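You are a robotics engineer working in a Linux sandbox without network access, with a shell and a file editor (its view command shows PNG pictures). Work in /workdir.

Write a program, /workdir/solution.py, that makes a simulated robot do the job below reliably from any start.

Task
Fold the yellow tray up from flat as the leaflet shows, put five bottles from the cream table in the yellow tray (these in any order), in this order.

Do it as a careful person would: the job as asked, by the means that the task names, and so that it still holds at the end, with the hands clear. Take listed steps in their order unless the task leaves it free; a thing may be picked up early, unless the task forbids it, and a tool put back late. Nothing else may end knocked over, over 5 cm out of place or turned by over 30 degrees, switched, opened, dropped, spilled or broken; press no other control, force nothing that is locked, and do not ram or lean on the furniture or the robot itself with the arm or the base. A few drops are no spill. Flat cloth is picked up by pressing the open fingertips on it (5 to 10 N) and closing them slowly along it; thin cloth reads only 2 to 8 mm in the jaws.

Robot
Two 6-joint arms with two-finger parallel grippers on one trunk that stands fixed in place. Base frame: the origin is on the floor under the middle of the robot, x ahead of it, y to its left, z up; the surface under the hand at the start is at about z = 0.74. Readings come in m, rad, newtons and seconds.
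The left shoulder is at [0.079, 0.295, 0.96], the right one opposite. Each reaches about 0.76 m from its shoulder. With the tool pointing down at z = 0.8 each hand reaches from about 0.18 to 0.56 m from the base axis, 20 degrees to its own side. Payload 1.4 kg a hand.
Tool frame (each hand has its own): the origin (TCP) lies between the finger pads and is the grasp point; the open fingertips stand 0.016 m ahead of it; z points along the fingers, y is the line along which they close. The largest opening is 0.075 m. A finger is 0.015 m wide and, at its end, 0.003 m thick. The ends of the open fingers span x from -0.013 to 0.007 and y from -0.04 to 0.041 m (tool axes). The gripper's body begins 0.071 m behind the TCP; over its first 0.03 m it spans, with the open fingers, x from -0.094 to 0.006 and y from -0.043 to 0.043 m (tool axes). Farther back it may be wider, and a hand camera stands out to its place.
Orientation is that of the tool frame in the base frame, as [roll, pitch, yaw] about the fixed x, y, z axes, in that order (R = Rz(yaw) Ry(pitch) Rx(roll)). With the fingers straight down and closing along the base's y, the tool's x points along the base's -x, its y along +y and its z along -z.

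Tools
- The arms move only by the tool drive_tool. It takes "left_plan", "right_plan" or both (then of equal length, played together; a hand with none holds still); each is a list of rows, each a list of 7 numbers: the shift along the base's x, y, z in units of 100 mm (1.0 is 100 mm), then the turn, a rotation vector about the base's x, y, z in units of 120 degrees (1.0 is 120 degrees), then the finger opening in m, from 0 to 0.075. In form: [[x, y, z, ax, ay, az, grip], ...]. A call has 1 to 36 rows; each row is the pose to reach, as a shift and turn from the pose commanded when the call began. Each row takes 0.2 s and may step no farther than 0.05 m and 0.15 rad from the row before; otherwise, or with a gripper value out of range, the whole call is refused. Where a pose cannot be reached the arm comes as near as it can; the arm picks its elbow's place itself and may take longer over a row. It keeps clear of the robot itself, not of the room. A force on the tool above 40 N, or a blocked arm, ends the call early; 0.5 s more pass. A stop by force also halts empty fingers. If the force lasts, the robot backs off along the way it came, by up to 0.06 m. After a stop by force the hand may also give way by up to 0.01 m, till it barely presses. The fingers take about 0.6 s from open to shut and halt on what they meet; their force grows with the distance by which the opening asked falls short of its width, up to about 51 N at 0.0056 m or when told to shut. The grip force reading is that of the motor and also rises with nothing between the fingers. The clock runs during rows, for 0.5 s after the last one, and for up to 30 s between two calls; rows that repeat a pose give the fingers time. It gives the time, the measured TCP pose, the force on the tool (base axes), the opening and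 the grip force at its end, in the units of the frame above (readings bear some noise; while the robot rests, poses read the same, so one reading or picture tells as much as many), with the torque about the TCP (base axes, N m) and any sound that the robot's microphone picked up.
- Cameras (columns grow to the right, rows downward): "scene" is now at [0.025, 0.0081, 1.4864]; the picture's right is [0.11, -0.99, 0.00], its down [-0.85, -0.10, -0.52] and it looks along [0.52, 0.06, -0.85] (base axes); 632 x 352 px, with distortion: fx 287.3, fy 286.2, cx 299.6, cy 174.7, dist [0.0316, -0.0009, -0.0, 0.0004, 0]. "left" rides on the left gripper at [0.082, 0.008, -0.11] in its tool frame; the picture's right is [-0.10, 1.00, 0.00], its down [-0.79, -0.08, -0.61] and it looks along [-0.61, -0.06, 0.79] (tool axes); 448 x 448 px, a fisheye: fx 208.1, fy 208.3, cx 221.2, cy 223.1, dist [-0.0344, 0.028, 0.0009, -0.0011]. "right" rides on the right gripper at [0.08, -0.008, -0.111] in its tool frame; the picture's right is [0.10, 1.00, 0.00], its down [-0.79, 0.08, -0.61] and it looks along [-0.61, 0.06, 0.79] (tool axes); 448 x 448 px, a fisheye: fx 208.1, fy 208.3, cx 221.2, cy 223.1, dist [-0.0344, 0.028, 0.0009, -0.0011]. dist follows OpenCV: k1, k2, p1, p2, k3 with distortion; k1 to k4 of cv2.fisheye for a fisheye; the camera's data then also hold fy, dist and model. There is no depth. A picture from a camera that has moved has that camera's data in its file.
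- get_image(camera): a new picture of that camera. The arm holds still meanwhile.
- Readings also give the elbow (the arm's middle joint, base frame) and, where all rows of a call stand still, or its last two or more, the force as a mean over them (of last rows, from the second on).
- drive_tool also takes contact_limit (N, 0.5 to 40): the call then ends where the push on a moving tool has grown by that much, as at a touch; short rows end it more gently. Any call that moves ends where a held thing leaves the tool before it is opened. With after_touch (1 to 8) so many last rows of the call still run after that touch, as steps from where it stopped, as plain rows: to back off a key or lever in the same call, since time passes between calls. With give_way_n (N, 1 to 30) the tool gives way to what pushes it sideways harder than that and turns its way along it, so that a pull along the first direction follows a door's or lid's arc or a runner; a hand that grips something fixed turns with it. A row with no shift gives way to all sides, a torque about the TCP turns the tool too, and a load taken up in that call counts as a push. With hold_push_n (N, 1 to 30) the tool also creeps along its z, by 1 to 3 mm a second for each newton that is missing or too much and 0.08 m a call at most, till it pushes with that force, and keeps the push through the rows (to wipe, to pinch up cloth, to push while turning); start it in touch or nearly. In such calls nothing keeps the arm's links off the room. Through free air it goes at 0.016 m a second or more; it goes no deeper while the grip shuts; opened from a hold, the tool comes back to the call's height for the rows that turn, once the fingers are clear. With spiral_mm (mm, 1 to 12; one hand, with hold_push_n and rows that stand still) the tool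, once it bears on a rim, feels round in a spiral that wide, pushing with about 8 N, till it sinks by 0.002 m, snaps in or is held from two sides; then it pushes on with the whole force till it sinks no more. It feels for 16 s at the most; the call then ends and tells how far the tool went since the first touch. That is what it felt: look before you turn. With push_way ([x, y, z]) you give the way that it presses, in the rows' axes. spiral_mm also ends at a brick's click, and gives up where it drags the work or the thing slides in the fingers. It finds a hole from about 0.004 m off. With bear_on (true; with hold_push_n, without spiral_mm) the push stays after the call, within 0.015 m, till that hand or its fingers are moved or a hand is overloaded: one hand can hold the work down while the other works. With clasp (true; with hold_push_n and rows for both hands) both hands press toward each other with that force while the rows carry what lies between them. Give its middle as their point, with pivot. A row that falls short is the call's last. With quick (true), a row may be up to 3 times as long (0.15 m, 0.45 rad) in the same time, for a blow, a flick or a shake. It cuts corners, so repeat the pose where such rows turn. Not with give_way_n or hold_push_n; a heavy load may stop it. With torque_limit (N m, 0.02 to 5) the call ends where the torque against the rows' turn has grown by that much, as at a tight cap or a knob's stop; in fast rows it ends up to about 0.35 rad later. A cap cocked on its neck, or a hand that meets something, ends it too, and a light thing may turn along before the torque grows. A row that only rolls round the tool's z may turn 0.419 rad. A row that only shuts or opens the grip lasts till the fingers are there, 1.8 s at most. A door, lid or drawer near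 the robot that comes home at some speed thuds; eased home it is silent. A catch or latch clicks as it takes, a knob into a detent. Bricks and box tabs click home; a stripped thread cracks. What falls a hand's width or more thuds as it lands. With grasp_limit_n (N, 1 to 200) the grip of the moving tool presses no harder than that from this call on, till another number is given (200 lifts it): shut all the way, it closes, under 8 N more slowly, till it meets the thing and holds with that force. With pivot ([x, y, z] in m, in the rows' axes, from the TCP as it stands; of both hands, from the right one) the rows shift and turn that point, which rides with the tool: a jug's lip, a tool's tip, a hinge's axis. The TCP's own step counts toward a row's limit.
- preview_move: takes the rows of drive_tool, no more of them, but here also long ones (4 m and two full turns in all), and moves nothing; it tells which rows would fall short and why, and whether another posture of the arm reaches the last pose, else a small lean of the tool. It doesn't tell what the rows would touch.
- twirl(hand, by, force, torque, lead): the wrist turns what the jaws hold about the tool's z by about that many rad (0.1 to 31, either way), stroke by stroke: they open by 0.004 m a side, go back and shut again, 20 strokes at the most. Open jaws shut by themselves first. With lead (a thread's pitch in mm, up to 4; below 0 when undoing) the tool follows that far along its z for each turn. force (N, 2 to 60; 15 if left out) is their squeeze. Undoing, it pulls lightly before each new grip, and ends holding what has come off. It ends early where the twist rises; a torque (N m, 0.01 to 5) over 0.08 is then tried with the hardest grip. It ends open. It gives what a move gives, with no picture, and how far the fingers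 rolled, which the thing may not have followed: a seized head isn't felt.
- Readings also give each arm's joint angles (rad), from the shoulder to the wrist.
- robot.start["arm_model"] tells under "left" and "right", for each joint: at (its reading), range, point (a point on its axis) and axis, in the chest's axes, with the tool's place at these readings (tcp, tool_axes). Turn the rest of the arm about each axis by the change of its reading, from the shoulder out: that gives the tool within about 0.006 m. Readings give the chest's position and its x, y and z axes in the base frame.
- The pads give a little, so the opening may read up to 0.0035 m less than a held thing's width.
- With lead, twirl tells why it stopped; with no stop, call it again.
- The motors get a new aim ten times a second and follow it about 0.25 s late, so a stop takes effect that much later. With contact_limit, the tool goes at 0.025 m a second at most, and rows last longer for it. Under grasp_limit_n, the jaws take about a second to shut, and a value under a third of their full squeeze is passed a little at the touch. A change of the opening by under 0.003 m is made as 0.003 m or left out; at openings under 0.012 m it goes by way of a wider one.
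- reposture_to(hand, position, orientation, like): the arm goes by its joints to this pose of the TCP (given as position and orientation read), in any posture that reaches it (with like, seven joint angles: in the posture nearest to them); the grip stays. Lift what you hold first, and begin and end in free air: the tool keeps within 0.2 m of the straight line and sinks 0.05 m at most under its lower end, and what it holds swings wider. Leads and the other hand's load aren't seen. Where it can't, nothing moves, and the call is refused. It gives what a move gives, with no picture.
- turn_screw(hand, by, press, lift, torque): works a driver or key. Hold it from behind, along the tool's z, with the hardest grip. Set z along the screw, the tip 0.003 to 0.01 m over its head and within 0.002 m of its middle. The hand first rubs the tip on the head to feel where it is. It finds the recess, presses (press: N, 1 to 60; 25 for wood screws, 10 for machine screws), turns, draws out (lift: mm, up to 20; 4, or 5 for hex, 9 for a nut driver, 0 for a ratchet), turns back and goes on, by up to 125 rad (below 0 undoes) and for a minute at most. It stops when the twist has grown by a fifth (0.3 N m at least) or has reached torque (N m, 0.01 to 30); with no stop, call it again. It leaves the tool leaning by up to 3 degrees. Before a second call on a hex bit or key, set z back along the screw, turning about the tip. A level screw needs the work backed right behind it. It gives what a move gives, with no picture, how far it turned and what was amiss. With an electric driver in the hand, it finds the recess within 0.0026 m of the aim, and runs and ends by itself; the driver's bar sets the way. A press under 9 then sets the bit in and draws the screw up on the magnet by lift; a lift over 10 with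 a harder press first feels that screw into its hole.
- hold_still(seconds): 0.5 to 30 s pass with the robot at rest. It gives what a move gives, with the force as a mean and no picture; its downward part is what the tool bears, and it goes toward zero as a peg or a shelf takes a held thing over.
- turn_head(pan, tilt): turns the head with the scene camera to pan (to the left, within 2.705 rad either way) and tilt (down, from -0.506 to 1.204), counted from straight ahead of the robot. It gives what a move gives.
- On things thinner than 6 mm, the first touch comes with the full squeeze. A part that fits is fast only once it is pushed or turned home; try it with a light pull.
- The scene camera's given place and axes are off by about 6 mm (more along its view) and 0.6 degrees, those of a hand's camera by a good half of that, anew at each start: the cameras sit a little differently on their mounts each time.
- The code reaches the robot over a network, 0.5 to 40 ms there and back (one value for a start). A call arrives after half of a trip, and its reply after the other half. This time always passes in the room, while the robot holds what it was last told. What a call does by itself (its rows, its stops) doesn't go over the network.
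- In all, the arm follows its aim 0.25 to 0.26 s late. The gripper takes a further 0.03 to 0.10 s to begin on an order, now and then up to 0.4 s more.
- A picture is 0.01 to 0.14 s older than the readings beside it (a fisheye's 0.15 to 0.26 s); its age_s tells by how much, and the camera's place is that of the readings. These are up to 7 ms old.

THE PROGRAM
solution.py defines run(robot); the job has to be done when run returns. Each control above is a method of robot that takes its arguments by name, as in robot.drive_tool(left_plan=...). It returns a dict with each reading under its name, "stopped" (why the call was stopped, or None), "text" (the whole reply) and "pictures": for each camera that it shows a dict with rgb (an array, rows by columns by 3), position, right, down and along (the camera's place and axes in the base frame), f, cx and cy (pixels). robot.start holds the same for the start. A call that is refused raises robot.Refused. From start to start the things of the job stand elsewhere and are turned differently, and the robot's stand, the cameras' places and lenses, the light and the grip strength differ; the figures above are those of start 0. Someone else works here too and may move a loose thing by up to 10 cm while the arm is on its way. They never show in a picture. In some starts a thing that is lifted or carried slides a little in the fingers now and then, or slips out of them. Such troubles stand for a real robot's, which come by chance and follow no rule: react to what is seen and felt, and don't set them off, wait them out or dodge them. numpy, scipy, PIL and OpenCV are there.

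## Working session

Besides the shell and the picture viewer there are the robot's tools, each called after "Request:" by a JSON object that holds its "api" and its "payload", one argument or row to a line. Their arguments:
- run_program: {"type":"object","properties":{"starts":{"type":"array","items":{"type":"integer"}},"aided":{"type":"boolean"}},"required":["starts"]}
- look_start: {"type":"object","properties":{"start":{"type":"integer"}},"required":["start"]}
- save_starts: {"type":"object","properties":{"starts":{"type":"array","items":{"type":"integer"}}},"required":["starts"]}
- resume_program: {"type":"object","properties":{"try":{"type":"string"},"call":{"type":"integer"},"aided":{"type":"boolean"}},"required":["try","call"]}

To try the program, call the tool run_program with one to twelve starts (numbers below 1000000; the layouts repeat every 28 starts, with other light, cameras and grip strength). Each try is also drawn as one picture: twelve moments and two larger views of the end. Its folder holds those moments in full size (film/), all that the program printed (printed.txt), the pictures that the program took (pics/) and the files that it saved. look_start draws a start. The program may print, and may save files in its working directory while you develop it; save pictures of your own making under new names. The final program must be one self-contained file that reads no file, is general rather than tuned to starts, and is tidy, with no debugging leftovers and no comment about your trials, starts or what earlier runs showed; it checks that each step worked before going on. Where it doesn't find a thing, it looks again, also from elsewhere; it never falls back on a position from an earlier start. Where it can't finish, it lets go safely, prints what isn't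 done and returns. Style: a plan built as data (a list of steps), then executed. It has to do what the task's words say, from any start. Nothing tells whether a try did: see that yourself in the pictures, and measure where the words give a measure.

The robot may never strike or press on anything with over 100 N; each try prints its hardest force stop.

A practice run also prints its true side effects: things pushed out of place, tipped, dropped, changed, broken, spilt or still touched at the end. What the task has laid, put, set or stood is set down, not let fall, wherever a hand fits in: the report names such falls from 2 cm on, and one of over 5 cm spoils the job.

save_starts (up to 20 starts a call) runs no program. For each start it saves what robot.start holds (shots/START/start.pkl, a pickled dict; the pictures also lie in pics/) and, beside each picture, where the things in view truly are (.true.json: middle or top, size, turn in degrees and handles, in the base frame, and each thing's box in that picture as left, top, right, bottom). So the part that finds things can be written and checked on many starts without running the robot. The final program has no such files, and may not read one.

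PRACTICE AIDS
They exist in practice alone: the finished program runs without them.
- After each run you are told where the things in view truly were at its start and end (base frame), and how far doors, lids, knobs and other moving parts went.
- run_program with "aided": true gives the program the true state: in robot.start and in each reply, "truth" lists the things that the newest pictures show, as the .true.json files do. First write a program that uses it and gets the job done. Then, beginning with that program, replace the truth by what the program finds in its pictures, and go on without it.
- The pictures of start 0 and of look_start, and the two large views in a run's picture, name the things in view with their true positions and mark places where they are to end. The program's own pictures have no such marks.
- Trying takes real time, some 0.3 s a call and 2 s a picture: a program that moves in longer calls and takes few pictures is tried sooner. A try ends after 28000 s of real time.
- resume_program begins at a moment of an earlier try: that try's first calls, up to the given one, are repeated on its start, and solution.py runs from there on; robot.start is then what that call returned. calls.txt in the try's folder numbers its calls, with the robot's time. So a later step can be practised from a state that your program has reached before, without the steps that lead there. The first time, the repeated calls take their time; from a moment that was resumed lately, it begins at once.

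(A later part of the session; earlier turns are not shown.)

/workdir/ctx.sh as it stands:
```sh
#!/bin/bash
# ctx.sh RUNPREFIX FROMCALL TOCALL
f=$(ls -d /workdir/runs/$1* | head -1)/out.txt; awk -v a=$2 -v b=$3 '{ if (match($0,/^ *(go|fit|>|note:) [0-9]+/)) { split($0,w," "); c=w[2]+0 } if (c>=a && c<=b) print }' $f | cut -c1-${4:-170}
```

```bash
cd /workdir; cat src/d_rig.py src/e_tray.py
```

```text
# ---------------------------------------------------------------- moving the soft arms

OPEN = .075
TIP = A([0, 0, .016])
STIFFNESS = A([80., 80, 80, 10, 10, 10])                # N m / rad
FRICTION = A([.005, .015, .008, .012, .010, .007])      # rad by which a joint trails its command
STRAIN = .14                                            # rad; a joint that is held off by much more counts as blocked
NO_FORCE = np.zeros(3)


class Way:
    """A waypoint: where a point of the tool is to be, the force that it exerts there, and the creases' angles by then."""

    def __init__(self, p, R, grip, force=NO_FORCE, tool=TIP, rows=1, shape=None):
        self.p, self.R, self.grip, self.force = A(p, float), R, grip, A(force, float)
        self.tool, self.rows, self.shape = tool, rows, shape or {}

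    @property
    def tcp(self):
        return self.p - self.R @ self.tool

    def but(self, shift=0, **changes):
        return Way(**{**vars(self), 'p': self.p + shift, **changes})


def trace(start, ways, step=.03, turn_step=.1):
    """TCP places, axes, openings, forces and tool points along straight lines through the waypoints."""
    rows = []
    tcp, R, grip, force = start.tcp, start.R, start.grip, start.force
    for way in ways:
        first, spin = tcp + R @ way.tool, rotvec(way.R @ R.T)
        count = max(way.rows, math.ceil(max(np.linalg.norm(way.p - first) / step, np.linalg.norm(spin) / turn_step) - .05))
        for f in np.arange(1, count + 1) / count:
            axes = turn(spin * f) @ R
            rows.append((first + (way.p - first) * f - axes @ way.tool, axes, grip + (way.grip - grip) * f,
                         force + (way.force - force) * f, way.tool))
        tcp, R, grip, force, _ = rows[-1]
    return [A(column) for column in zip(*rows)]


class Arm:
    """One arm: its readings, its goal, and what the hand camera has taught about its errors."""

    def __init__(self, side, start):
        self.side, self.sign = side, 1 if side == 'left' else -1
        self.chain = Chain(start['arm_model'][side], A(start['chest position']), A(start['chest axes']))
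        self.read = self.goal = self.order = self.chain.at
        self.grip = self.width = start[side + '_grip_width']
        self.force, self.heading = NO_FORCE, np.zeros(6)
        self.offset, self.play, self.friction = np.zeros(6), np.full(6, .005), FRICTION
        self.mount, self.mount_shift, self.mount_turn = None, np.zeros(3), np.zeros(3)
        self.error, self.doubt = np.zeros(3), A([.02] * 3 + [.07] * 3)
        self.in_step = True

    def joints(self):
        return self.read + self.offset - self.play * self.heading

    def pose(self):
        return self.chain.fk(self.joints())[:2]

    def mounted(self, shift=None, twist=None):
        """The hand camera's true place and axes in the tool frame."""
        shift, twist = (self.mount_shift, self.mount_turn) if shift is None else (shift, twist)
        return TIP + turn(twist) @ (self.mount[0] + shift - TIP), turn(twist) @ self.mount[1]

    def point(self, tool=TIP):
        p, R = self.pose()
        return p + R @ tool

    def aim(self, tool=TIP):
        """The waypoint last driven to."""
        p, R = self.chain.fk(self.goal)[:2]
        return Way(p + R @ tool, R, self.grip, self.force, tool)

    def levers(self, q, tool):
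        p, R, points, axes = self.chain.fk(q)
        return np.cross(axes, (p + (R @ tool[..., None])[..., 0])[..., None, :] - points)

    def felt(self, tool=TIP):
        """The force that the tool exerts, from how far the joints stand off their commands."""
        weight = 1 / (STIFFNESS * FRICTION)
        torque = STIFFNESS * (self.order - self.read - self.friction * self.heading)
        return np.linalg.lstsq(self.levers(self.joints(), tool) * weight[:, None], torque * weight, rcond=None)[0]

    def spheres(self):
        return self.chain.spheres(self.joints(), self.grip)


class Rig:
    """The robot's controls, with the joints' give, friction and offsets made up for."""

    def __init__(self, robot):
        self.robot = robot
        self.arms = {side: Arm(side, robot.start) for side in SIDES}
        self.reply, self.clicks, self.scene = robot.start, 0, None

    def note(self, reply):
        if 'left_position' in reply:
            self.reply = reply
            for side, arm in self.arms.items():
                arm.read, arm.width = A(reply[side + '_joint angles'])[JOINTS], reply[side + '_grip_width']
        self.clicks += 'click' in reply['text']
        return reply

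    def move(self, side, ways, step=.03, turn_step=.1, **options):
        arm = self.arms[side]
        p, R, grips, forces, tools = trace(arm.aim(), ways, step, turn_step)
        q, room = arm.chain.ik(p, R)
        if room.min() < -.05:
            raise Trouble(f'the {side} hand cannot reach that far')
        self.drive(side, q, grips, (arm.levers(q, tools) @ forces[..., None])[..., 0], forces, **options)

    def drive(self, side, path, grips, torques, forces, carrying=False, **options):
        """Follow a path of joint angles."""
        arm = self.arms[side]
        steps, lapses = list(zip(path, grips, torques, forces)), 0
        while steps:
            rows, goal, heading, order = [], arm.goal, arm.heading, arm.order
            for index, (q, grip, torque, force) in enumerate(steps):
                heading = np.clip(heading + (q - goal) / .003, -1, 1)
                give = torque / STIFFNESS
                target = q - arm.offset + heading * (arm.friction + arm.play) + give / max(abs(give).max() / STRAIN, 1)
                target = np.clip(target, arm.chain.range[:, 0] + .005, arm.chain.range[:, 1] - .005)
                (p0, p1), (R0, R1) = arm.chain.fk([order, target])[:2]
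                count = math.ceil(max(np.linalg.norm(p1 - p0) / .045, np.linalg.norm(rotvec(R1 @ R0.T)) / .14, .1))
                if len(rows) + count > 36:
                    break
                rows += [(order + (target - order) * k / count, q, heading, grip, force, index) for k in range(1, count + 1)]
                goal, order = q, target
            p, R = arm.chain.fk([arm.order] + [row[0] for row in rows])[:2]
            plan = np.c_[(p[1:] - p[0]) * 10, rotvec(R[1:] @ R[0].T) / math.radians(120),
                         np.clip([row[3] for row in rows], 0, OPEN)]
            reply = self.note(self.robot.drive_tool(**{side + '_plan': plan.tolist()}, **options))
            stop = reply['stopped'] or ('out of reach' if 'out of reach' in reply['text'] else None)
            where = re.search(r'row (\d+)', stop or '')
            arm.order, arm.goal, arm.heading, arm.grip, arm.force, index = rows[min(int(where[1]), len(rows)) - 1 if where else -1]
            steps = steps[index + (not stop):]
            if stop:
                arm.order, arm.goal, arm.force, arm.in_step = arm.read, arm.joints(), NO_FORCE, False
                lapses += 1
                if 'left the tool' not in stop or carrying or lapses > 3:
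                    raise Trouble(f'the {side} arm was stopped: {stop}')
                self.get_in_step(side)

    def get_in_step(self, side):
        """After a stop the commanded pose is unknown; command it anew."""
        arm = self.arms[side]
        p, R = arm.chain.fk(arm.order)[:2]
        try:
            self.note(self.robot.reposture_to(hand=side, position=p.tolist(), like=np.insert(arm.order, 2, 0).tolist(),
                                              orientation=Rotation.from_matrix(R).as_euler('xyz').tolist()))
            arm.in_step = True
        except self.robot.Refused:
            pass

    def wait(self, seconds):
        self.note(self.robot.hold_still(seconds=seconds))

    def picture(self, name):
        camera = Camera(self.note(self.robot.get_image(camera=name))['pictures'][name])
        if name in SIDES:
            arm = self.arms[name]
            R = Rotation.from_euler('xyz', self.reply[name + '_orientation']).as_matrix()
            arm.mount = R.T @ (camera.p - self.reply[name + '_position']), R.T @ camera.R
            camera.read, camera.heading, camera.doubt = arm.read, arm.heading, arm.doubt
            (p, R), (place, axes) = arm.pose(), arm.mounted()
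            camera.p, camera.R = p + R @ place, R @ axes
        elif self.scene:
            camera.p, camera.R, camera.doubt = *self.scene, A([.002] * 3 + [.003] * 3)
        for side, arm in self.arms.items():
            if side != name:
                camera.hide(arm.spheres(), RADII * 1.2)
        return camera


# ---------------------------------------------------------------- the tray's pattern
# Tray frame: origin under the floor's middle, x across (away from the robot), y along (to the left).
# s = -1 or 1 names the near or far long wall, e = -1 or 1 the right or left end.

CARD = .003
HALF_WIDTH, HALF_LENGTH = .069, .113        # the floor, to its creases
WALL, EAR_ROOT, EAR, OUTER, TOP, INNER = .0483, .110, .066, .0485, .0065, .047
FLAP = OUTER + TOP + INNER


def pattern():
    """Each panel's parent, hinge point, hinge axis and outline in the flat blank."""
    w, n, z = HALF_WIDTH, HALF_LENGTH, CARD / 2
    ridge, lip = n + OUTER, n + OUTER + TOP
    panels = {'floor': (None, None, None, A([(w, -n), (w, n), (-w, n), (-w, -n)]))}
    for s in (1, -1):
        outline = A([(w, -.1115), (w + WALL, -.1115), (w + WALL, .1115), (w, .1115)])
        panels['wall', s] = 'floor', A([s * w, 0, z]), -s * Y, outline * [s, 1]
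        for e in (1, -1):
            outline = A([(.1155, .110), (.113, .150), (.0997, .176), (.0765, .176), (.0727, .172), (.0727, .110)])
            panels['ear', s, e] = ('wall', s), A([0, e * EAR_ROOT, z]), e * X, outline * [s, e]
    for e in (1, -1):
        for name, parent, y0, y1, x0, x1 in (('outer', 'floor', n, ridge, .0705, .0705),
                                             ('top', ('outer', e), ridge, lip, .067, .067),
                                             ('inner', ('top', e), lip, lip + INNER, .0667, .0638)):
            panels[name, e] = parent, A([0, e * y0, z]), e * X, A([(x0, y0), (x1, y1), (-x1, y1), (-x0, y0)]) * [1, e]
    return panels


def hangs_on(name, hinge):
    return name == hinge or (name != 'floor' and hangs_on(PANELS[name][0], hinge))


PANELS = pattern()
NAMES = list(PANELS)
HINGES = NAMES[1:]
MOVES = {hinge: A([hangs_on(name, hinge) for name in NAMES]) for hinge in HINGES}
BOUNDS = np.hstack([[[*outline.min(0), 0], [*outline.max(0), CARD]] for *_, outline in PANELS.values()]).astype(np.float32)


def rim():
    """Points along the cut edges, creases and slots: place, outward direction, panel, whether cut."""
    cut = {'wall': (1,), 'ear': (0, 1, 2, 4), 'outer': (0, 2), 'top': (), 'inner': (0, 1, 2)}
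    bent = {'wall': (3,), 'ear': (5,), 'outer': (1, 3), 'top': (1, 3), 'inner': (3,)}
    rows = []
    for index, name in enumerate(HINGES, 1):
        outline = PANELS[name][3]
        for edge in cut[name[0]] + bent[name[0]]:
            a, b = outline[edge], outline[(edge + 1) % len(outline)]
            out = unit([b[1] - a[1], a[0] - b[0]])
            out *= np.sign(out @ (a - outline.mean(0)))
            count = max(2, round(np.linalg.norm(b - a) / .007))
            for f in (np.arange(count) + .7) / (count + .4):
                p = a + (b - a) * f
                on_tab = name[0] == 'inner' and edge == 1 and .021 < abs(p[0]) < .052
                if not on_tab:
                    rows.append(([*p, 0], [*out, 0], index, edge in cut[name[0]]))
    for s, e, x in itertools.product((1, -1), (1, -1), (.027, .036, .046)):
        rows.append(([s * x, e * .1045, 0], e * Y, 0, True))
    return [A(column) for column in zip(*rows)]


RIM = rim()


def end_shape(e, outer, top, inner):
    return {('outer', e): outer, ('top', e): top, ('inner', e): inner}


@functools.lru_cache(256)
def fold(angles):
    """Axes and origins of all panels in the tray frame."""
    out = {'floor': (np.eye(3), np.zeros(3))}
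    for name, angle in zip(HINGES, angles):
        parent, point, axis, _ = PANELS[name]
        (R, t), bend = out[parent], about(axis, angle)
        out[name] = R @ bend, t + R @ (point - bend @ point)
    return [A(column) for column in zip(*out.values())]


class Tray:
    """Where the tray is and how far each crease is folded (degrees)."""

    def __init__(self, centre, yaw, angles=None):
        self.centre, self.yaw = A(centre, float), yaw
        self.angles = {**dict.fromkeys(HINGES, 0.), **(angles or {})}

    @property
    def T(self):
        return about(UP, self.yaw)

    def folded(self, angles):
        return Tray(self.centre, self.yaw, {**self.angles, **angles})

    def at(self, p):
        return self.centre + A(p, float) @ self.T.T

    def local(self, p):
        return (p - self.centre) @ self.T

    def place(self, ways):
        """Waypoints given in the tray frame, in the base frame."""
        T = self.T
        return [way.but(p=self.centre + T @ way.p, R=T @ way.R, force=T @ way.force) for way in ways]

    def frames(self):
        """Axes and origins of all panels in the base frame."""
        R, t = fold(tuple(self.angles[name] for name in HINGES))
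        return self.T @ R, self.at(t)

    def outlines(self):
        """Each panel's corners in the base frame."""
        return [np.c_[outline, np.full(len(outline), CARD / 2)] @ R.T + t
                for (*_, outline), R, t in zip(PANELS.values(), *self.frames())]

    def rim(self):
        R, t = (part[RIM[2][::2]] for part in self.frames())
        return (R @ RIM[0][::2, :, None])[..., 0] + t

    def distances(self, points):
        """From each point to each panel."""
        R, t = self.frames()
        local = (points.reshape(-1, 3) @ np.hstack(R) - (t[:, None] @ R).ravel()).astype(np.float32)
        local -= np.clip(local, *BOUNDS)
        return np.sqrt(local ** 2 @ np.eye(len(R), dtype=np.float32).repeat(3, 0)).reshape(*points.shape[:-1], -1)


def cast(frames, eye, rays):
    """Distance along each ray to the first panel that it meets."""
    nearest = np.full(len(rays), np.inf)
    for (*_, outline), R, t in zip(PANELS.values(), *frames):
        o, d = (eye - t) @ R, rays @ R
        reach = (CARD * (o[2] > CARD / 2) - o[2]) / np.where(abs(d[:, 2]) < 1e-9, 1e-9, d[:, 2])
        rel = (o[:2] + d[:, :2] * reach[:, None])[:, None] - outline
        edge = np.roll(outline, -1, 0) - outline
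        turns = edge[:, 0] * rel[..., 1] - edge[:, 1] * rel[..., 0]
        hit = (reach > 0) & ((turns >= 0).all(1) | (turns <= 0).all(1))
        nearest[hit] = np.minimum(nearest, reach)[hit]
    return nearest
```

```bash
cd /workdir; cat src/f_sight.py dev/h.py dev/spy.py dev/z3.py dev/tail.py; cat dev/u.py
```

```text
# ---------------------------------------------------------------- seeing the tray

class Edges:
    """The rim points that a camera should see, and the nearest edge of the card across each in its picture."""

    def __init__(self, camera, frames, radius, panels=None):
        keep = slice(None) if panels is None else panels[RIM[2]]
        points, out, panel, cut = (column[keep] for column in RIM)
        R, t, eye = frames[0][panel], frames[1][panel], camera.p
        normal, out = R[:, :, 2], (R @ out[..., None])[..., 0]
        points = (R @ (points + np.outer(dot(eye - t, normal) > CARD / 2, CARD * UP))[..., None])[..., 0] + t
        distance, ray, inside = np.linalg.norm(points - eye, axis=1), unit(points - eye), points - out * .002 - eye
        behind, before = np.split(cast(frames, eye, unit(np.r_[points + out * .003 - eye, inside])), 2)
        outline, face = np.isinf(behind), -dot(ray, out) * CARD / distance * camera.f[0]
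        pixels = camera.project(points)
        seen = ((before > np.linalg.norm(inside, axis=1) - .002) & (abs(dot(ray, normal)) > .15)
                & (outline | (cut & (face > 1.5)) | (panel == 0)) & (sample(camera.hidden, pixels, 1, 0) == 0))
        self.points, self.panel, self.cut, self.outline, pixels, out, normal = (
            column[seen] for column in (points, panel, cut, outline, pixels, out, normal))
        slopes = (camera.project(self.points[:, None] + 1e-4 * np.eye(3)) - pixels[:, None]) / 1e-4
        along = unit((np.cross(normal, out)[:, None] @ slopes)[:, 0] + 1e-9)
        across = along[:, ::-1] * [1, -1]
        across *= np.sign(dot(across, (out[:, None] @ slopes)[:, 0]))[:, None]
        self.slope = (slopes @ across[..., None])[..., 0]
        steps = np.arange(-radius - 3, radius + 3.01, .5)
        line = pixels[:, None] + across[:, None] * steps[:, None]
        value = sum(sample(camera.yellow, line + along[:, None] * k) for k in (-1.5, 0, 1.5)) / 3
        card, hidden = sample(camera.card, line), sample(camera.hidden, line, 1, 0)
        drop, where, row = value[:, :-4] - value[:, 4:], steps[2:-2], np.arange(len(pixels))
        share = drop / (value[:, :-4] + 25) * card[:, :-4] * (1 - hidden[:, 4:])
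        best = np.argmax((np.minimum(share, .3 + .2 * share) * (1 - .3 * abs(where) / radius))[:, 4:-4], 1) + 4
        near = best[:, None] + np.arange(-3, 4)
        weight = np.maximum(drop[row[:, None], near] - .4 * drop[row, best][:, None], 0)
        self.off = dot(weight, where[near]) / (weight.sum(1) + 1e-6)
        bare = card[row, np.minimum(best + 8, len(steps) - 1)] < .7
        self.found = (share[row, best] > .15) & (bare | ~self.outline)
        self.pixels, self.across = pixels, across
        self.missing = ((card + hidden)[:, :len(steps) // 2].max(1) < .5)
        self.surplus = self.outline & (card[:, len(steps) // 2:].min(1) > .7)

    def score(self):
        """How well the picture bears the rim out."""
        return (self.found * np.where(self.outline, 1, .6) * np.where(self.cut, 1, .4)).sum() - 2 * self.missing.sum() - self.surplus.sum()


def track(tray, cameras, free=(), radii=(12, 8, 6, 4, 3, 3)):
    """Shift the tray, bend the free creases and nudge the cameras until the rim lies on the pictures' edges.

    Gives, for each camera, how many rim points it should see and how many agree."""
    first = 3 + len(free)
    doubt = np.r_[.01, .01, .05, [.2] * len(free), np.concatenate([camera.doubt for camera in cameras])]
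    total = np.zeros(len(doubt))
    for radius in radii:
        frames, rows, offs, trust = tray.frames(), [], [], []
        edges = [Edges(camera, frames, radius * (1 if camera.fisheye else .6)) for camera in cameras]
        for k, (camera, edge) in enumerate(zip(cameras, edges)):
            p, g, panel = edge.points[edge.found], edge.slope[edge.found], edge.panel[edge.found]
            J = np.zeros((len(p), len(doubt)))
            J[:, :3] = np.c_[g[:, :2], np.cross(p - tray.centre, g)[:, 2]]
            for i, hinge in enumerate(free, 3):
                (_, point, axis, _), (R, t) = PANELS[hinge], (part[NAMES.index(hinge)] for part in frames)
                J[:, i] = np.cross(p - R @ point - t, g) @ R @ axis * MOVES[hinge][panel]
            J[:, first + 6 * k:][:, :6] = -np.c_[g, np.cross(p - camera.p, g)]
            rows.append(J)
            offs.append(edge.off[edge.found])
            trust.append((np.where(edge.cut, 1, .15) * np.where(edge.outline, 1, .4))[edge.found])
        J, off, trust, step = np.concatenate(rows), np.concatenate(offs), np.concatenate(trust), 0 * total
        for spread in radius * A([.8, .5, .3, .2]):
            weight = trust / (spread ** 2 + (off - J @ step) ** 2) * .5
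            step = np.linalg.solve(J.T * weight @ J + np.diag(doubt ** -2.), J.T * weight @ off - total / doubt ** 2)
        total += step
        tray.centre, tray.yaw = tray.centre + [*step[:2], 0], tray.yaw + math.degrees(step[2])
        for hinge, bend in zip(free, step[3:]):
            tray.angles[hinge] += math.degrees(bend)
        for camera, nudge in zip(cameras, step[first:].reshape(-1, 6)):
            camera.p, camera.R = camera.p + nudge[:3], turn(nudge[3:]) @ camera.R
    return A([(len(edge.off), (edge.found & (abs(edge.off) < 1.5)).sum()) for edge in edges])


def guess(tray, cameras, hinge):
    """Try a crease at all angles and keep the one that the pictures bear out best; in doubt, the one expected.

    An end that was rolled in before is tried at all stages between sprung open and shut."""
    shapes = [{hinge: angle} for angle in np.arange(-4, 113 if hinge[0] == 'ear' else 93, 4.)]
    if hinge[0] == 'outer' and tray.angles['top', hinge[1]] > 20:
        stages = [*((outer, 50, 56) for outer in range(14, 42, 4)), *np.linspace((42, 50, 56), (90, 78, 101), 13)]
        shapes = [end_shape(hinge[1], *bends) for bends in stages]
    scores = [sum(Edges(camera, frames, 4 if camera.fisheye else 1.5, MOVES[hinge]).score() for camera in cameras)
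              for frames in (tray.folded(shape).frames() for shape in shapes)]
    scores = np.convolve(np.pad(scores, 1, 'edge'), [.3, 1, .3], 'valid') - [.1 * abs(shape[hinge] - tray.angles[hinge]) for shape in shapes]
    tray.angles.update(shapes[np.argmax(scores)])


class Map:
    """A grid over the table's plane, rows along x and columns along y."""

    def __init__(self, low, high, z, cell):
        self.low, self.cell = A(low, float), cell
        self.x, self.y = (np.arange(a, b, cell) for a, b in zip(low, high))
        self.points = np.stack(np.broadcast_arrays(self.x[:, None], self.y, z), -1)

    def draw(self, polygons):
        image = np.zeros(self.points.shape[:2], np.uint8)
        for corners in polygons:
            cv2.fillConvexPoly(image, np.round((corners[:, :2] - self.low) / self.cell * 16).astype(np.int32)[:, ::-1], 1, shift=4)
        return image


def locate(tray, camera, yaws):
    """Search the whole table for the tray, in the shape that it is thought to have."""
    z, cell, half = tray.centre[2], .004, .28
    table, patch = Map([-.1, -.6], [1.1, .8], z, cell), Map(tray.centre[:2] - half, tray.centre[:2] + half, z, cell)
    pixels = camera.project(table.points)
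    card = ((2 * sample(camera.card, pixels) - 1) * (1 - sample(camera.hidden, pixels, 1, 0))).astype(np.float32)
    matches = []
    for yaw in yaws:
        shadow = patch.draw([camera.p + (corners - camera.p) * (z - camera.p[2]) / (corners[:, 2:] - camera.p[2])
                             for corners in Tray(tray.centre, yaw, tray.angles).outlines()])
        template = 2 * shadow.astype(np.float32) - cv2.dilate(shadow, np.ones((9, 9), np.uint8))
        _, score, _, (column, row) = cv2.minMaxLoc(cv2.matchTemplate(card, template, cv2.TM_CCORR))
        matches.append((score / abs(template).sum(), yaw, table.points[row, column] + [half, half, 0]))
    score, tray.yaw, tray.centre = max(matches, key=lambda match: match[0])
    return score


def mount_shift(arm, cameras):
    """How far a hand camera sits from its given place, by where it shows the open fingertips; None if it does not."""
    tips = A([[.0083, y - .0007, .0119] for y in (-.0385, .0385)])
    shifts, (p, R) = [], arm.mount
    for camera in cameras:
        pixels = [fingertip_pixel(camera, near) for near in camera.project(tips, p, R)]
        if all(pixel is not None for pixel in pixels):
            fit = least_squares(lambda x: (camera.project(tips, p + x, R) - pixels).ravel(), np.zeros(3))
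            if abs(fit.fun).max() < 1:
                shifts.append(fit.x)
    return np.median(shifts, 0) if shifts else None


def calibrate(views, blank):
    """Fit the arms' joint offsets and play and their cameras' mounts to their views of the blank, and give its place.

    For each arm, views lists cameras, each with the tray as it was fitted to that camera alone."""
    data = [(arm, mount_shift(arm, [camera for camera, _ in pairs]),
             *map(A, zip(*[(camera.read, camera.heading, seen.local(camera.p), seen.T.T @ camera.R) for camera, seen in pairs])))
            for arm, pairs in views.items()]

    def placed(x):
        return Tray(blank.centre + [*x[:2], 0], blank.yaw + math.degrees(x[2]))

    def misfit(x):
        tray, errors = placed(x), [x[:3] / [.01, .01, .015]]
        for (arm, shift, read, heading, p_seen, R_seen), own in zip(data, x[3:].reshape(-1, 18)):
            p, R = arm.chain.fk(read + own[:6] - own[6:12] * heading)[:2]
            place, axes = arm.mounted(own[12:15], own[15:])
            errors += [(p + R @ place - tray.at(p_seen)).ravel() / .0015,
                       rotvec(R @ axes @ np.swapaxes(tray.T @ R_seen, 1, 2)).ravel() / .006,
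                       own[:6] / [.015, .015, .02, .04, .04, .04], (own[6:12] - .005) / .004, own[15:] / .004,
                       own[12:15] / .003 if shift is None else (own[12:15] - shift) / .0002]
        return np.concatenate(errors)

    start = np.concatenate([np.zeros(3)] + [np.r_[arm.offset, arm.play, arm.mount_shift, arm.mount_turn] for arm in views])
    x = least_squares(misfit, start, loss='soft_l1', x_scale=.01).x
    for arm, own in zip(views, x[3:].reshape(-1, 18)):
        arm.goal = arm.goal + own[:6] - arm.offset
        arm.offset, arm.play, arm.mount_shift, arm.mount_turn = own[:6], np.maximum(own[6:12], 0), own[12:15], own[15:]
    return placed(x)


# ===== dev harness
import os, pickle, io, contextlib, traceback, time
np.set_printoptions(precision=4, suppress=True, linewidth=200)
def mm(x): return np.round(A(x)*1000,1)
class _P(pickle.Pickler):
    def reducer_override(s,o):
        if type(o).__name__=='function' and o.__module__==__name__: return (dict,([('__fn__',o.__name__)],))
        if not isinstance(o,type) and globals().get(type(o).__name__) is type(o) and type(o).__module__==__name__: return (dict,([('__cls__',type(o).__name__),*o.__dict__.items()],))
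        return NotImplemented
def loadobj(f):
    memo={}
    def fix(o):
        if isinstance(o,dict):
            if id(o) in memo: return memo[id(o)]
            if '__fn__' in o: return globals()[o['__fn__']]
            d={k:fix(v) for k,v in o.items()}
            if '__cls__' in d: C=globals()[d.pop('__cls__')]; x=C.__new__(C); x.__dict__.update(d); d=x
            memo[id(o)]=d; return d
        if isinstance(o,list): return [fix(v) for v in o]
        if isinstance(o,tuple): return tuple(fix(v) for v in o)
        return o
    raw=pickle.load(open(f,'rb')); return fix(raw)
def dumpobj(o,f):
    with open(f,'wb') as h: _P(h).dump(o)
TN={('wall',1):'front wall',('wall',-1):'back wall'}
for _e,_s in((1,'right'),(-1,'left')): TN.update({('ear',1,_e):_s+' front ear',('ear',-1,_e):_s+' back ear',('outer',_e):_s+' outer wall',('top',_e):_s+' wall top',('inner',_e):_s+' inner wall'})
DEV=dict(calls=0,truth={},bottles=[],pics=0,quiet=False)
class Spy:
    def __init__(s,r): s.r=r; s.start=r.start; s.take(r.start)
    def take(s,r):
        for t in r.get('truth',[]):
            if t['name']!='bottle': DEV['truth'][t['name'].replace('yellow tray','').strip()]=t
        if 'truth' in r: DEV['bottles']=[t for t in r['truth'] if t['name']=='bottle']
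    def __getattr__(s,n):
        f=getattr(s.r,n)
        if not callable(f) or n=='Refused': return f
        def g(**k):
            r=f(**k); DEV['calls']+=1; s.take(r); DEV['time']=r.get('time',DEV.get('time'))
            extra=[l for l in r['text'].split('\n') if not l.startswith(('left_','right_','chest','head','time','left joints','right joints','stops so far'))]
            if extra and n!='get_image': print('   note:',DEV['calls'],[e[:260] for e in extra])
            return r
        return g
def truth():
    m=-1 if '' in DEV['truth'] and DEV['truth']['']['yaw']%360>180 else 1
    return {k:DEV['truth'].get(TN[(k[0],*(m*x for x in k[1:]))],{}).get('now',0.) for k in TN}
def truetray():
    t=DEV['truth']['']; return Tray([*t['centre'][:2],.74],t['yaw']%180-90)
def tang(full=False):
    t=truth(); old=DEV.setdefault('shown',{}); ks=[k for k,v in t.items() if (abs(v)>.7 if full else abs(v-old.get(k,0))>1.5)]; old.update({k:t[k] for k in ks})
    return ' '.join(k[0][0]+''.join('+' if v>0 else '-' for v in k[1:])+'=%.0f'%t[k] for k in ks)
def save(name,job):
    r=job.rig.robot; job.rig.robot=None; dumpobj((job,dict(DEV)),f'ck_{name}.pkl'); job.rig.robot=r; print('CHECKPOINT',name,'call',DEV['calls'])
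def load(robot,run,name):
    job,d=loadobj(f'/workdir/runs/{run}/ck_{name}.pkl'); DEV.update(d); job.rig.robot=robot; return job
def slim(cam):
    c=Camera.__new__(Camera); c.__dict__={k:v for k,v in cam.__dict__.items() if k not in('light','yellow','card','hues','hidden')}; return c
def fat(c):
    arms=c.arms; c.read_colours(); c.arms=arms; c.hidden|=arms; return c
def keep(job,cams,name):
    dumpobj(dict(cams=[slim(c) for c in cams],tray=job.tray,room=job.room,truth=truth(),all=DEV['truth'],bottles=DEV['bottles'],arms=job.rig.arms,hinges=DEV.get('hinges')),f'x_{name}.pkl')

# ---- dev tracing
def est(j,keys=None): return ' '.join(k[0][0]+''.join('+' if v>0 else '-' for v in k[1:])+'=%.0f'%v for k,v in j.tray.angles.items() if (k in keys if keys else abs(v)>.7))
def wrapm(cls,name,after):
    f=getattr(cls,name)
    def g(s,*a,**k):
        r=f(s,*a,**k); after(s,r,*a,**k); return r
    g.__name__=name; setattr(cls,name,g)
def sw(w): return '%s %s %s m%d'%(w.side,w.script.__name__,{k:(int(v) if abs(v)>=1 else round(float(v),3)) if np.isscalar(v) else np.round(v,3).tolist() for k,v in w.setting.items() if k not in('s','e','bottle')},w.margin*1000)
_track=track
def track(*a,**k):
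    r=_track(*a,**k); DEV['agree']=r.tolist(); return r
_fit=Hands.fit
def fit(j,cams,hinges=()):
    hinges=list(hinges); c0=j.tray.centre; y0=j.tray.yaw; DEV['pics']+=1
    DEV['hinges']=hinges
    if DEV.get('keep') or hinges: keep(j,cams,'%03d'%DEV['calls'])
    r=_fit(j,cams,hinges)
    if not r and not(DEV.get('keep') or hinges): keep(j,cams,'%03d'%DEV['calls'])
    ag=A(DEV['agree']).sum(0)
    if hinges or not r or DEV.get('loud') or ag[1]<.7*ag[0]: print('  fit',DEV['calls'],'OK' if r else 'FAIL',DEV['agree'],'moved',mm(j.tray.centre-c0)[:2],'%.1f'%(j.tray.yaw-y0),est(j,hinges) if hinges else '','|',(' '.join('%.0f'%truth()[k] for k in hinges) if hinges else tang()) if DEV['truth'] else '')
    return r
Hands.fit=fit
_app=Job.approach
def approach(j,w): print(' >',DEV['calls'],sw(w)); _app(j,w)
Job.approach=approach
_mb=Job.move_bottle
def move_bottle(j,w,b):
    print(' >',DEV['calls'],sw(w),b.foot[:2].round(3),'' if b.standing else 'LYING'); _mb(j,w,b)
Job.move_bottle=move_bottle
def _go(j,r,side,ways,*a,**k):
    if DEV.get('loud'):
        w=ways[-1]; arm=j.arms[side]; print('   go',DEV['calls'],'lag',mm(j.where(side,w.tool)-w.p),'f',np.round(arm.felt(w.tool)@j.tray.T,1),'w',arm.width,tang())
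wrapm(Hands,'go',_go)
wrapm(Hands,'land',lambda j,r,side,way:print('  landed',mm(j.where(side,way.tool)-way.p)))
wrapm(Hands,'placing',lambda j,r,*a:print('  place (%.2f %.2f %.0f) -> (%.2f %.2f %.0f) margin %.0f'%(*r[0][0].centre[:2],r[0][0].yaw,*r[0][-1].centre[:2],r[0][-1].yaw,r[1].margin*1000 if r[1] else -99)))
wrapm(Room,'find_bottles',lambda s,r,*a:print('  bottles',[b.foot[:2].round(2).tolist()+([] if b.standing else ['L']) for b in s.bottles]))
_real_run=run
wrapm(Job,'count_bottles',lambda j,r,*a:print('  loaded',[mm(b.foot[:2]).round().tolist() for b in j.loaded]) if j.loaded else 0)
def steps(j,first=0,last=99,tries=None):
    mish=[0]*len(PLAN); again=False; DEV.setdefault('ck',0)
    while max(mish)<(tries or DEV.get('tries',TRIES)):
        i=0
        try:
            if again and j.surveyed: j.recover()
            for i,(name,f,args) in enumerate(PLAN):
                if first<=i<=last:
                    c=DEV['calls']; buf=io.StringIO()
                    DEV['head']='## %d %s t=%s'%(i,name,DEV.get('time')); getattr(j,f.__name__)(*args)
                    if DEV['calls']>c: save(str(i)+('_%d'%DEV['calls'] if os.path.exists(f'ck_{i}.pkl') else ''),j)
            print('ALL DONE t',DEV.get('time'),'mishaps',sum(mish)); return
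        except (Trouble,j.rig.robot.Refused) as t:
            print('!! TROUBLE',i,'call',DEV['calls'],t,'|',est(j),'|',tang(1) if DEV['truth'] else ''); mish[i]+=1; again=True; first=0
    print('GAVE UP')
_print=print
def print(*a,**k):
    h=DEV.pop('head',None)
    if h: _print(h)
    _print(*a,**k)
def run(robot):
    j=Job(robot); DEV['loud']=True; steps(j)
_run=run
def run(robot):
    f=io.StringIO(); t0=time.process_time()
    with contextlib.redirect_stdout(f):
        try: _run(Spy(robot))
        except Exception: print(traceback.format_exc()[-1100:])
        print('cpu %.0f s'%(time.process_time()-t0))
    open('out.txt','w').write(f.getvalue())
import sys,pickle,json,glob,os
exec(open('/workdir/tmp/L.py').read())
def lay(n):
    st=pickle.load(open(f'/workdir/shots/{n}/start.pkl','rb')); th={}
    for f in glob.glob(f'/workdir/shots/{n}/pics/*.true.json'):
        d=json.load(open(f)); d=d if isinstance(d,list) else d['things']
        for t in d: th[(t['name'],tuple(np.round(t['centre'],2)) if t['name']=='bottle' else 0)]=t
    t=th['yellow tray',0]; tray=Tray([*t['centre'][:2],.74],t['yaw']%180-90)
    return st,tray,A([t['centre'] for k,t in th.items() if k[0]=='bottle']),th
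def tile(ims,cols,sc=1):
    while len(ims)%cols: ims.append(ims[0]*0)
    im=np.vstack([np.hstack(ims[i:i+cols]) for i in range(0,len(ims),cols)]); cv2.imwrite('/workdir/tmp/m.png',cv2.resize(im,None,fx=sc,fy=sc,interpolation=cv2.INTER_AREA))
def topview(cam,room,tray,b=()):
    m=Map([.15,tray.centre[1]-.47],[.9,tray.centre[1]+.47],.74,.003); px=cam.project(m.points).astype(np.float32)
    im=cv2.remap(cam.rgb,px[...,0],px[...,1],cv2.INTER_LINEAR)[:,:,::-1].copy(); f=lambda p:tuple(int(v) for v in ((A(p[:2])-m.low)/m.cell)[::-1])
    cv2.rectangle(im,f([room.near,room.right]),f([1,room.left]),(255,0,0),1)
    R,lo,hi=room.leaflet; cv2.polylines(im,[A([f(R@A(p)) for p in((lo[0],lo[1]),(lo[0],hi[1]),(hi[0],hi[1]),(hi[0],lo[1]))])],True,(0,0,255),1)
    for p in b: cv2.circle(im,f(p),2,(255,0,255),-1)
    for o in room.bottles: cv2.circle(im,f(o.middle),7,(0,255,0) if o.standing else (0,0,255),1)
    return im[::-1,::-1].copy()
def get(f):
    d=loadobj(f); d['cams']=[fat(c) for c in d['cams']]; return d
def overlay(cam,tray,r=3,dots=True):
    im=cam.rgb[:,:,::-1].copy(); k=1; o=0
    if not cam.fisheye:
        x0,y0=np.clip(cam.project(tray.centre).astype(int)-100,0,[432,152]); im=cv2.resize(im[y0:y0+200,x0:x0+200],(448,448),interpolation=cv2.INTER_CUBIC); k=448/200; o=A([x0,y0])-.5+.5/k
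    e=Edges(cam,tray.frames(),r)
    if dots:
        for p,f,off in zip(e.pixels,e.found,e.off): cv2.circle(im,tuple(((p-o)*k*16).astype(int).tolist()),16,(255,0,0) if f and abs(off)<1.5 else (0,0,255),-1,shift=4)
    return im
class Fake:
    def __init__(s,st): s.start=st
def runs(pat='*'): return sorted(glob.glob(f'/workdir/runs/{pat}'),key=lambda s:(int(os.path.basename(s).split('_')[0]),s))
```

```bash
cd /workdir; ls runs | tail -14; cat src/b_kin.py | sed -n 1,93p; ./ctx.sh 081_start2_ 0 0 >/dev/null; grep -n "" runs/081_start2/out.txt | sed -n '/## 10 /,$p' | cut -c1-200 | head -90
```

```text
079_start0
080_start0
081_start0
081_start1
081_start14
081_start2
081_start25
081_start3
081_start4
081_start5
081_start6
081_start7
081_start8
081_start9

# ---------------------------------------------------------------- the arms' kinematics and bulk

JOINTS = [0, 1, 3, 4, 5, 6]
# Spheres (x, y, z, radius) that cover a finger, y counted outward from its pad, and the rest of a hand.
FINGER = A([(x, y, z, r) for z, y, r, xs in (
    (14.5, .7, 1.5, (6, 0, -5)), (8, 1.5, 2.5, (5, -3, -11)), (0, 2.5, 3.5, (4, -7, -17)),
    (-14, 4.5, 6, (2, -13, -28)), (-32, 8, 9, (-1, -22, -42)), (-52, 14, 15, (-6, -30, -55, -80))) for x in xs]) / 1000
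PALM = A([(x, y, -78, 20) for x in (-10, -45, -80) for y in (-28, 0, 28)]
         + [(-44, 0, z, 33) for z in (-110, -140, -170, -200)]
         + [(25, 0, -120, 14), (52, 0, -120, 14), (82, 0, -115, 26)]) / 1000
HAND = 2 * len(FINGER) + len(PALM)
RADII = np.r_[FINGER[:, 3], FINGER[:, 3], PALM[:, 3], .048, [.042] * 6]


def hand_spheres(p, R, grip):
    half = np.broadcast_to(A(grip, float) / 2, p.shape[:-1])[..., None, None]
    finger = FINGER[:, :3] + half * Y
    local = np.concatenate([finger, finger * [1, -1, 1], PALM[:, :3] + 0 * half], -2)
    return p[..., None, :] + local @ np.swapaxes(R, -1, -2)


class Chain:
    """Forward and inverse kinematics of one arm; all methods take stacks of poses too."""

    def __init__(self, model, origin, axes):
        self.at = A(model['at'])[JOINTS]
        self.range = A(model['range'])[JOINTS]
        self.points = origin + A(model['point'])[JOINTS] @ axes
        self.axes = unit(A(model['axis'])[JOINTS] @ axes)
        self.tcp = origin + A(model['tcp']) @ axes
        self.R = square((A(model['tool_axes']) @ axes).T)
        self.skew = A([np.cross(np.eye(3), axis) for axis in self.axes])
        P = self.points
        wrist = P[5] + self.axes[5] * ((P[4] - P[5]) @ self.axes[5])
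        self.wrist = self.R.T @ (wrist - self.tcp)
        self.links = [np.linalg.norm(a - b) for a, b in ((P[1], P[2]), (P[2], P[3]), (P[3], wrist))]
        self.shoulder = np.hypot(*(P[1] - P[0])[:2]), P[1][2]
        self.zero = self.angles(self.tcp, self.R)[0]
        slopes = wrap(self.angles(*self.fk(self.at + .01 * np.eye(6))[:2])[0] - self.zero) / .01
        self.to_joints = np.linalg.inv(np.round(slopes))

    def fk(self, q):
        """Tool place and axes, and each joint's point and axis."""
        q = A(q, float) - self.at
        R, t, points, axes = np.eye(3), np.zeros(3), [], []
        for i, K in enumerate(self.skew):
            points.append(R @ self.points[i] + t)
            axes.append(R @ self.axes[i])
            a = q[..., i, None, None]
            R = R @ (np.eye(3) + np.sin(a) * K + (1 - np.cos(a)) * (K @ K))
            t = points[-1] - R @ self.points[i]
        return (R @ self.tcp + t, R @ self.R,
                np.stack(np.broadcast_arrays(*points), -2), np.stack(np.broadcast_arrays(*axes), -2))

    def angles(self, p, R):
        """The posture as plain geometric angles, and how much reach is left."""
        upper, fore, drop = self.links
        w = p + R @ self.wrist - self.points[0]
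        heading = np.arctan2(w[..., 1], w[..., 0])
        out = np.stack([np.cos(heading), np.sin(heading), 0 * heading], -1)
        side, z = np.cross(UP, out), R[..., :, 2]
        pitch = np.arctan2(dot(z, out), -z[..., 2])
        r = dot(w, out) - drop * np.sin(pitch) - self.shoulder[0]
        h = w[..., 2] + self.points[0][2] + drop * np.cos(pitch) - self.shoulder[1]
        d = np.hypot(r, h)
        a = np.arccos(np.clip((upper ** 2 + d ** 2 - fore ** 2) / (2 * upper * d), -1, 1))
        b = np.arccos(np.clip((fore ** 2 + d ** 2 - upper ** 2) / (2 * fore * d), -1, 1))
        ahead = unit(np.cross(z, side))
        roll = np.arctan2(dot(R[..., :, 1], ahead), -dot(R[..., :, 0], ahead))
        rise = np.arctan2(h, r)
        return np.stack([heading, rise + a, rise - b, pitch, np.arcsin(np.clip(dot(z, side), -1, 1)), roll], -1), upper + fore - d

    def ik(self, p, R):
        """Joint angles, and the room left to the nearest limit (rad; below 0 is out of reach)."""
        angles, slack = self.angles(p, R)
        q = self.at + wrap(angles - self.zero) @ self.to_joints
        q[..., 5] = wrap(q[..., 5])
        room = np.minimum(q - self.range[:, 0], self.range[:, 1] - q).min(-1)
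        return q, np.minimum(room, 10 * slack)

    def spheres(self, q, grip):
        """Centres of the spheres (see RADII) that cover hand and forearm."""
        p, R, P, _ = self.fk(q)
        fore = P[..., 3:4, :] + (P[..., 2:3, :] - P[..., 3:4, :]) * np.linspace(0, 1, 6)[:, None]
        return np.concatenate([hand_spheres(p, R, grip), P[..., 4:5, :], fore], -2)


def apart(a, b):
    """Least gap between two arms' spheres."""
    squares = dot(a, a)[..., :, None] + dot(b, b)[..., None, :] - 2 * a @ np.swapaxes(b, -1, -2)
    return ((np.sqrt(abs(squares)) - RADII).min(-1) - RADII).min(-1)

146:## 10 roll the left end in and latch it t=569.6
147: > 196 left roll_end {'tilt': 20} m8
148:  fit 198 OK [[88, 74]] moved [0.2 0.4] -0.8  | 
149:   go 199 lag [ 0.1 -0.8 -1.6] f [-0.1  0.1 -0. ] w 0.0103 
150:   go 200 lag [-1.3 -2.1 -4.5] f [-0.2  0.3  0.1] w 0.0103 
151:   go 201 lag [-1.1  2.4 -4.7] f [ 0.1 -0.2  0. ] w 0.0193 o+=50
152:   go 202 lag [-0.6  1.9 -2.9] f [ 0.3 -0.5  0.3] w 0.031 o+=63
153:   go 203 lag [ 0.5  0.5 -2.2] f [ 0.  -0.5  0.4] w 0.0434 e-+=89 o+=74 t+=3
154:   go 204 lag [ 1.   2.8 -2.2] f [-0.  -1.   0.1] w 0.0551 o+=86 i+=3
155:   go 205 lag [ 1.5  2.6 -2.5] f [-0.5 -1.3  0.5] w 0.023 e++=90 o+=90 t+=5
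156:   go 206 lag [ 1.5  6.2 -1. ] f [-0.4 -2.3  0.1] w 0.0295 t+=8 i+=6
157:   go 207 lag [1.7 6.5 1. ] f [-0.1 -3.4 -0.9] w 0.0362 e-+=92 t+=13 i+=10
158:   go 208 lag [ 1.5  2.5 -0.1] f [ 0.1 -3.9 -1.8] w 0.0421 e++=93 e-+=99 t+=28 i+=12
159:   go 209 lag [ 2.1 -1.3  0.9] f [-0.  -3.7 -2.2] w 0.0475 e++=95 e-+=103 t+=43
160:   go 210 lag [ 1.3 -6.2  0.3] f [-0.6 -2.6 -1.4] w 0.0504 e++=97 t+=56
161:   go 211 lag [ 1.1 -5.3  1.8] f [-0.6 -1.8 -1.8] w 0.0547 t+=63
162:   go 212 lag [ 0.6 -5.3  1.7] f [-0.7 -1.  -1.9] w 0.0578 t+=70 i+=14
163:   go 213 lag [ 0.6 -4.6  2. ] f [-0.3 -0.3 -3.1] w 0.0578 e-+=98 t+=78
164:   go 214 lag [ 1.3 -4.   0.7] f [-1.   0.4 -1.7] w 0.0578 e-+=97 t+=90
165:   go 215 lag [ 1.  -2.4  2.2] f [-1.2  0.8 -1.7] w 0.0547 e++=94 e-+=90 t+=98
166:   go 216 lag [ 0.9 -2.1  4.7] f [-0.5  1.1 -3.5] w 0.0484 i+=18
167:   go 217 lag [ 0.  -2.3  0.9] f [-0.2  1.4 -4.3] w 0.0385 e++=92 i+=35
168:   go 218 lag [-0.9  2.4 -2.3] f [-0.3  0.9 -3.7] w 0.0256 i+=54
169:   go 219 lag [-0.6 -0.7  2.7] f [ 0.8  0.2 -1.8] w 0.0346 e++=90 i+=48
170:   go 220 lag [-1.3  1.1  2. ] f [ 0.5  0.  -0.9] w 0.0085 t+=70 i+=110
171:   go 221 lag [-1.   0.2  2.4] f [ 0.5  0.1 -1. ] w 0.0121 i+=109
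172:   go 222 lag [-1.3  1.2  2. ] f [ 0.5  0.  -0.9] w 0.0086 
173:   go 223 lag [-1.2  1.6  2.4] f [ 0.5 -0.1 -1. ] w 0.0086 t+=74 i+=106
174:   go 224 lag [-1.   0.4  2.4] f [ 0.6  0.1 -1.3] w 0.0085 
175:   go 225 lag [-0.8  0.7  2.8] f [ 0.6  0.  -1.4] w 0.0085 t+=76 i+=105
176:   go 226 lag [ 0.2 -2.  -0.1] f [ 0.2  0.4 -0.6] w 0.0 i+=102
177:   note: 227 ['heard: click, click']
178:   go 227 lag [-3.3 -4.5 -4.1] f [ -0.6   0.5 -18.2] w 0.0 t+=95 i+=86
179:   go 228 lag [-1.7 -3.6 -1.9] f [ 0.4  0.6 -0.5] w 0.0295 
180:CHECKPOINT 10 call 228
181:## 11 roll the right end in and latch it t=617.6
182:  fit 234 OK [[134, 109], [129, 119], [118, 110]] moved [ 6.9 -5.2] -0.1  | w+=88
183:  bottles [[0.45, 0.38], [0.49, -0.2], [0.65, 0.32], [0.63, -0.23], [0.53, 0.4]]
184:  place (0.48 0.08 -20) -> (0.48 0.08 -20) margin 8
185: > 234 left clamp {'u': 0.068, 'lean': -20, 'roll': -90} m8
186:  fit 236 OK [[96, 88]] moved [-2.8  3.8] 0.9  | 
187:   go 237 lag [-0.8 -1.2 -0.7] f [  0.5   0.  -13.4] w 0.0673 
188:   go 238 lag [-8.1 -1.9 -1.2] f [  0.6   0.2 -13.5] w 0.0022 w-=92 e--=88
189: > 238 right roll_end {'tilt': 10} m8
190:  fit 240 OK [[67, 51]] moved [-3.5  1.6] 0.7  | 
191:   go 241 lag [-0.1 -1.2 -0.8] f [-0.2  0.   0.1] w 0.0097 
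192:   go 242 lag [-1.2 -2.7 -1.5] f [-0.1 -0.   0.6] w 0.0097 o-=39
193:   go 243 lag [-1.6 -1.6 -0.9] f [-0.   0.1  0.7] w 0.0187 o-=52
194:   go 244 lag [-1.4 -1.3  0.7] f [0.1 0.1 1.1] w 0.0302 o-=63
195:   go 245 lag [-1.3 -2.5 -0.2] f [0.2 0.5 0.7] w 0.0425 o-=74 t-=4
196:   go 246 lag [-1.  -2.   0.6] f [0.3 0.7 0.8] w 0.0553 e+-=89 o-=88 i-=3
197:   go 247 lag [-0.2 -2.9 -0.3] f [0.2 0.8 1.2] w 0.0236 e--=90 o-=90 t-=6
198:   go 248 lag [ 0.1 -5.7  0.7] f [0.1 1.8 0.8] w 0.0302 t-=9 i-=7
199:   go 249 lag [ 0.4 -6.   2.2] f [0.  2.6 0.8] w 0.0367 t-=14 i-=11
200:   go 250 lag [-0.  -4.3  2.9] f [0.1 3.5 0.1] w 0.0425 t-=24 i-=13
201:   go 251 lag [0.6 2.9 5. ] f [ 0.1  3.3 -0.2] w 0.0479 t-=40
202:   go 252 lag [2.3 8.4 7.8] f [-0.   2.2 -0.2] w 0.0508 t-=49 i-=11
203:   go 253 lag [2.  8.  8.5] f [-0.1  1.4 -0.6] w 0.0536 t-=55
204:   go 254 lag [1.8 9.9 9.3] f [-0.   0.6 -1.9] w 0.0565 t-=63
205:   go 255 lag [2.2 9.6 8.4] f [ 0.1 -0.  -3.5] w 0.0565 t-=71
206:   go 256 lag [ 2.8  7.7 -2.5] f [-0.4 -1.8 -0.9] w 0.0567 t-=94
207:   go 257 lag [2.1 5.4 0.3] f [-0.7 -2.7 -0.1] w 0.0567 t-=98
208:   go 258 lag [1.2 4.2 3.3] f [-1.  -3.5  0.8] w 0.0491 i-=17
209:   go 259 lag [1.7 3.2 8.6] f [-1.1 -3.7  0.3] w 0.0385 i-=21
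210:   go 260 lag [ 0.9 -5.5  9.8] f [-1.1 -2.5 -1.6] w 0.0254 i-=40
211:   go 261 lag [ 1.3 -0.9 10.9] f [ 0.3  1.1 -4.6] w 0.0335 i-=38
212:   go 262 lag [ 2.7  3.  11.7] f [ 0.2  0.2 -3. ] w 0.0135 t-=74 i-=94
213:   go 263 lag [ 1.5  3.  11.2] f [ 0.3  0.1 -2.6] w 0.0133 
214:   go 264 lag [ 1.8  0.1 11.1] f [ 0.3  0.6 -3. ] w 0.0085 t+=93 t-=69 i-=111
215:   go 265 lag [ 3.2  2.  11.1] f [ 0.   0.2 -2.2] w 0.0113 i-=103
216:   go 266 lag [ 3.   0.1 11. ] f [ 0.   0.5 -2.3] w 0.0086 i-=111
217:   go 267 lag [3.4 0.5 8.2] f [-0.3 -0.   0.1] w 0.0097 i-=108
218:   go 268 lag [-0.1  0.2  0.6] f [ 0.   0.1 -0.6] w 0.0 
219:   go 269 lag [-2.3 -1.  -2.3] f [  0.1  -0.2 -18.9] w 0.0 
220:   go 270 lag [-1.  -3.5 -4. ] f [-0.   0.2  1.7] w 0.0297 
221:  fit 272 OK [[86, 82], [47, 43]] moved [3.1 0.9] 0.1 o-=85 t-=76 i-=97 | 90 70 108
222: > 272 right latch {'tilt': 10} m8
223:  fit 274 OK [[81, 78]] moved [0.2 0.7] -0.1  | 
224:   go 275 lag [-0.2 -1.7  3.3] f [ 0.1  0.4 -0.6] w 0.034 
225:   go 276 lag [-1.  -2.9 -3.6] f [-0.2 -0.1  2.5] w 0.0085 i-=112
226:   go 277 lag [-1.2 -2.6 -3.2] f [-0.2 -0.1  2.4] w 0.0088 
227:   go 278 lag [-1.3 -2.8 -3.6] f [-0.2 -0.1  2.5] w 0.0085 
228:   go 279 lag [-0.9 -2.3 -3.2] f [-0.2 -0.1  2.4] w 0.0088 
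229:   go 280 lag [-0.1 -2.8 -3.2] f [-0.3 -0.1  2.4] w 0.0085 
230:   go 281 lag [-0.3 -2.7 -3.1] f [-0.3 -0.1  2.4] w 0.0088 
231:   go 282 lag [0.6 0.9 1.4] f [ 0.   0.1 -1.2] w 0.0 i-=106
232:   go 283 lag [-1.7  0.5 -2.6] f [  0.   -0.4 -18.5] w 0.0 
233:   go 284 lag [-0.9 -2.6 -4.2] f [-0. -0.  2.] w 0.0301 
234:  fit 286 OK [[77, 74], [45, 43]] moved [1.3 2.3] 0.2 o-=85 t-=76 i-=97 | 90 70 106
235: > 286 right latch {'tilt': 10} m8ls: cannot access '/workdir/runs/081_start2_*': No such file or directory
awk: fatal: cannot open file `/out.txt' for reading: No such file or directory
```

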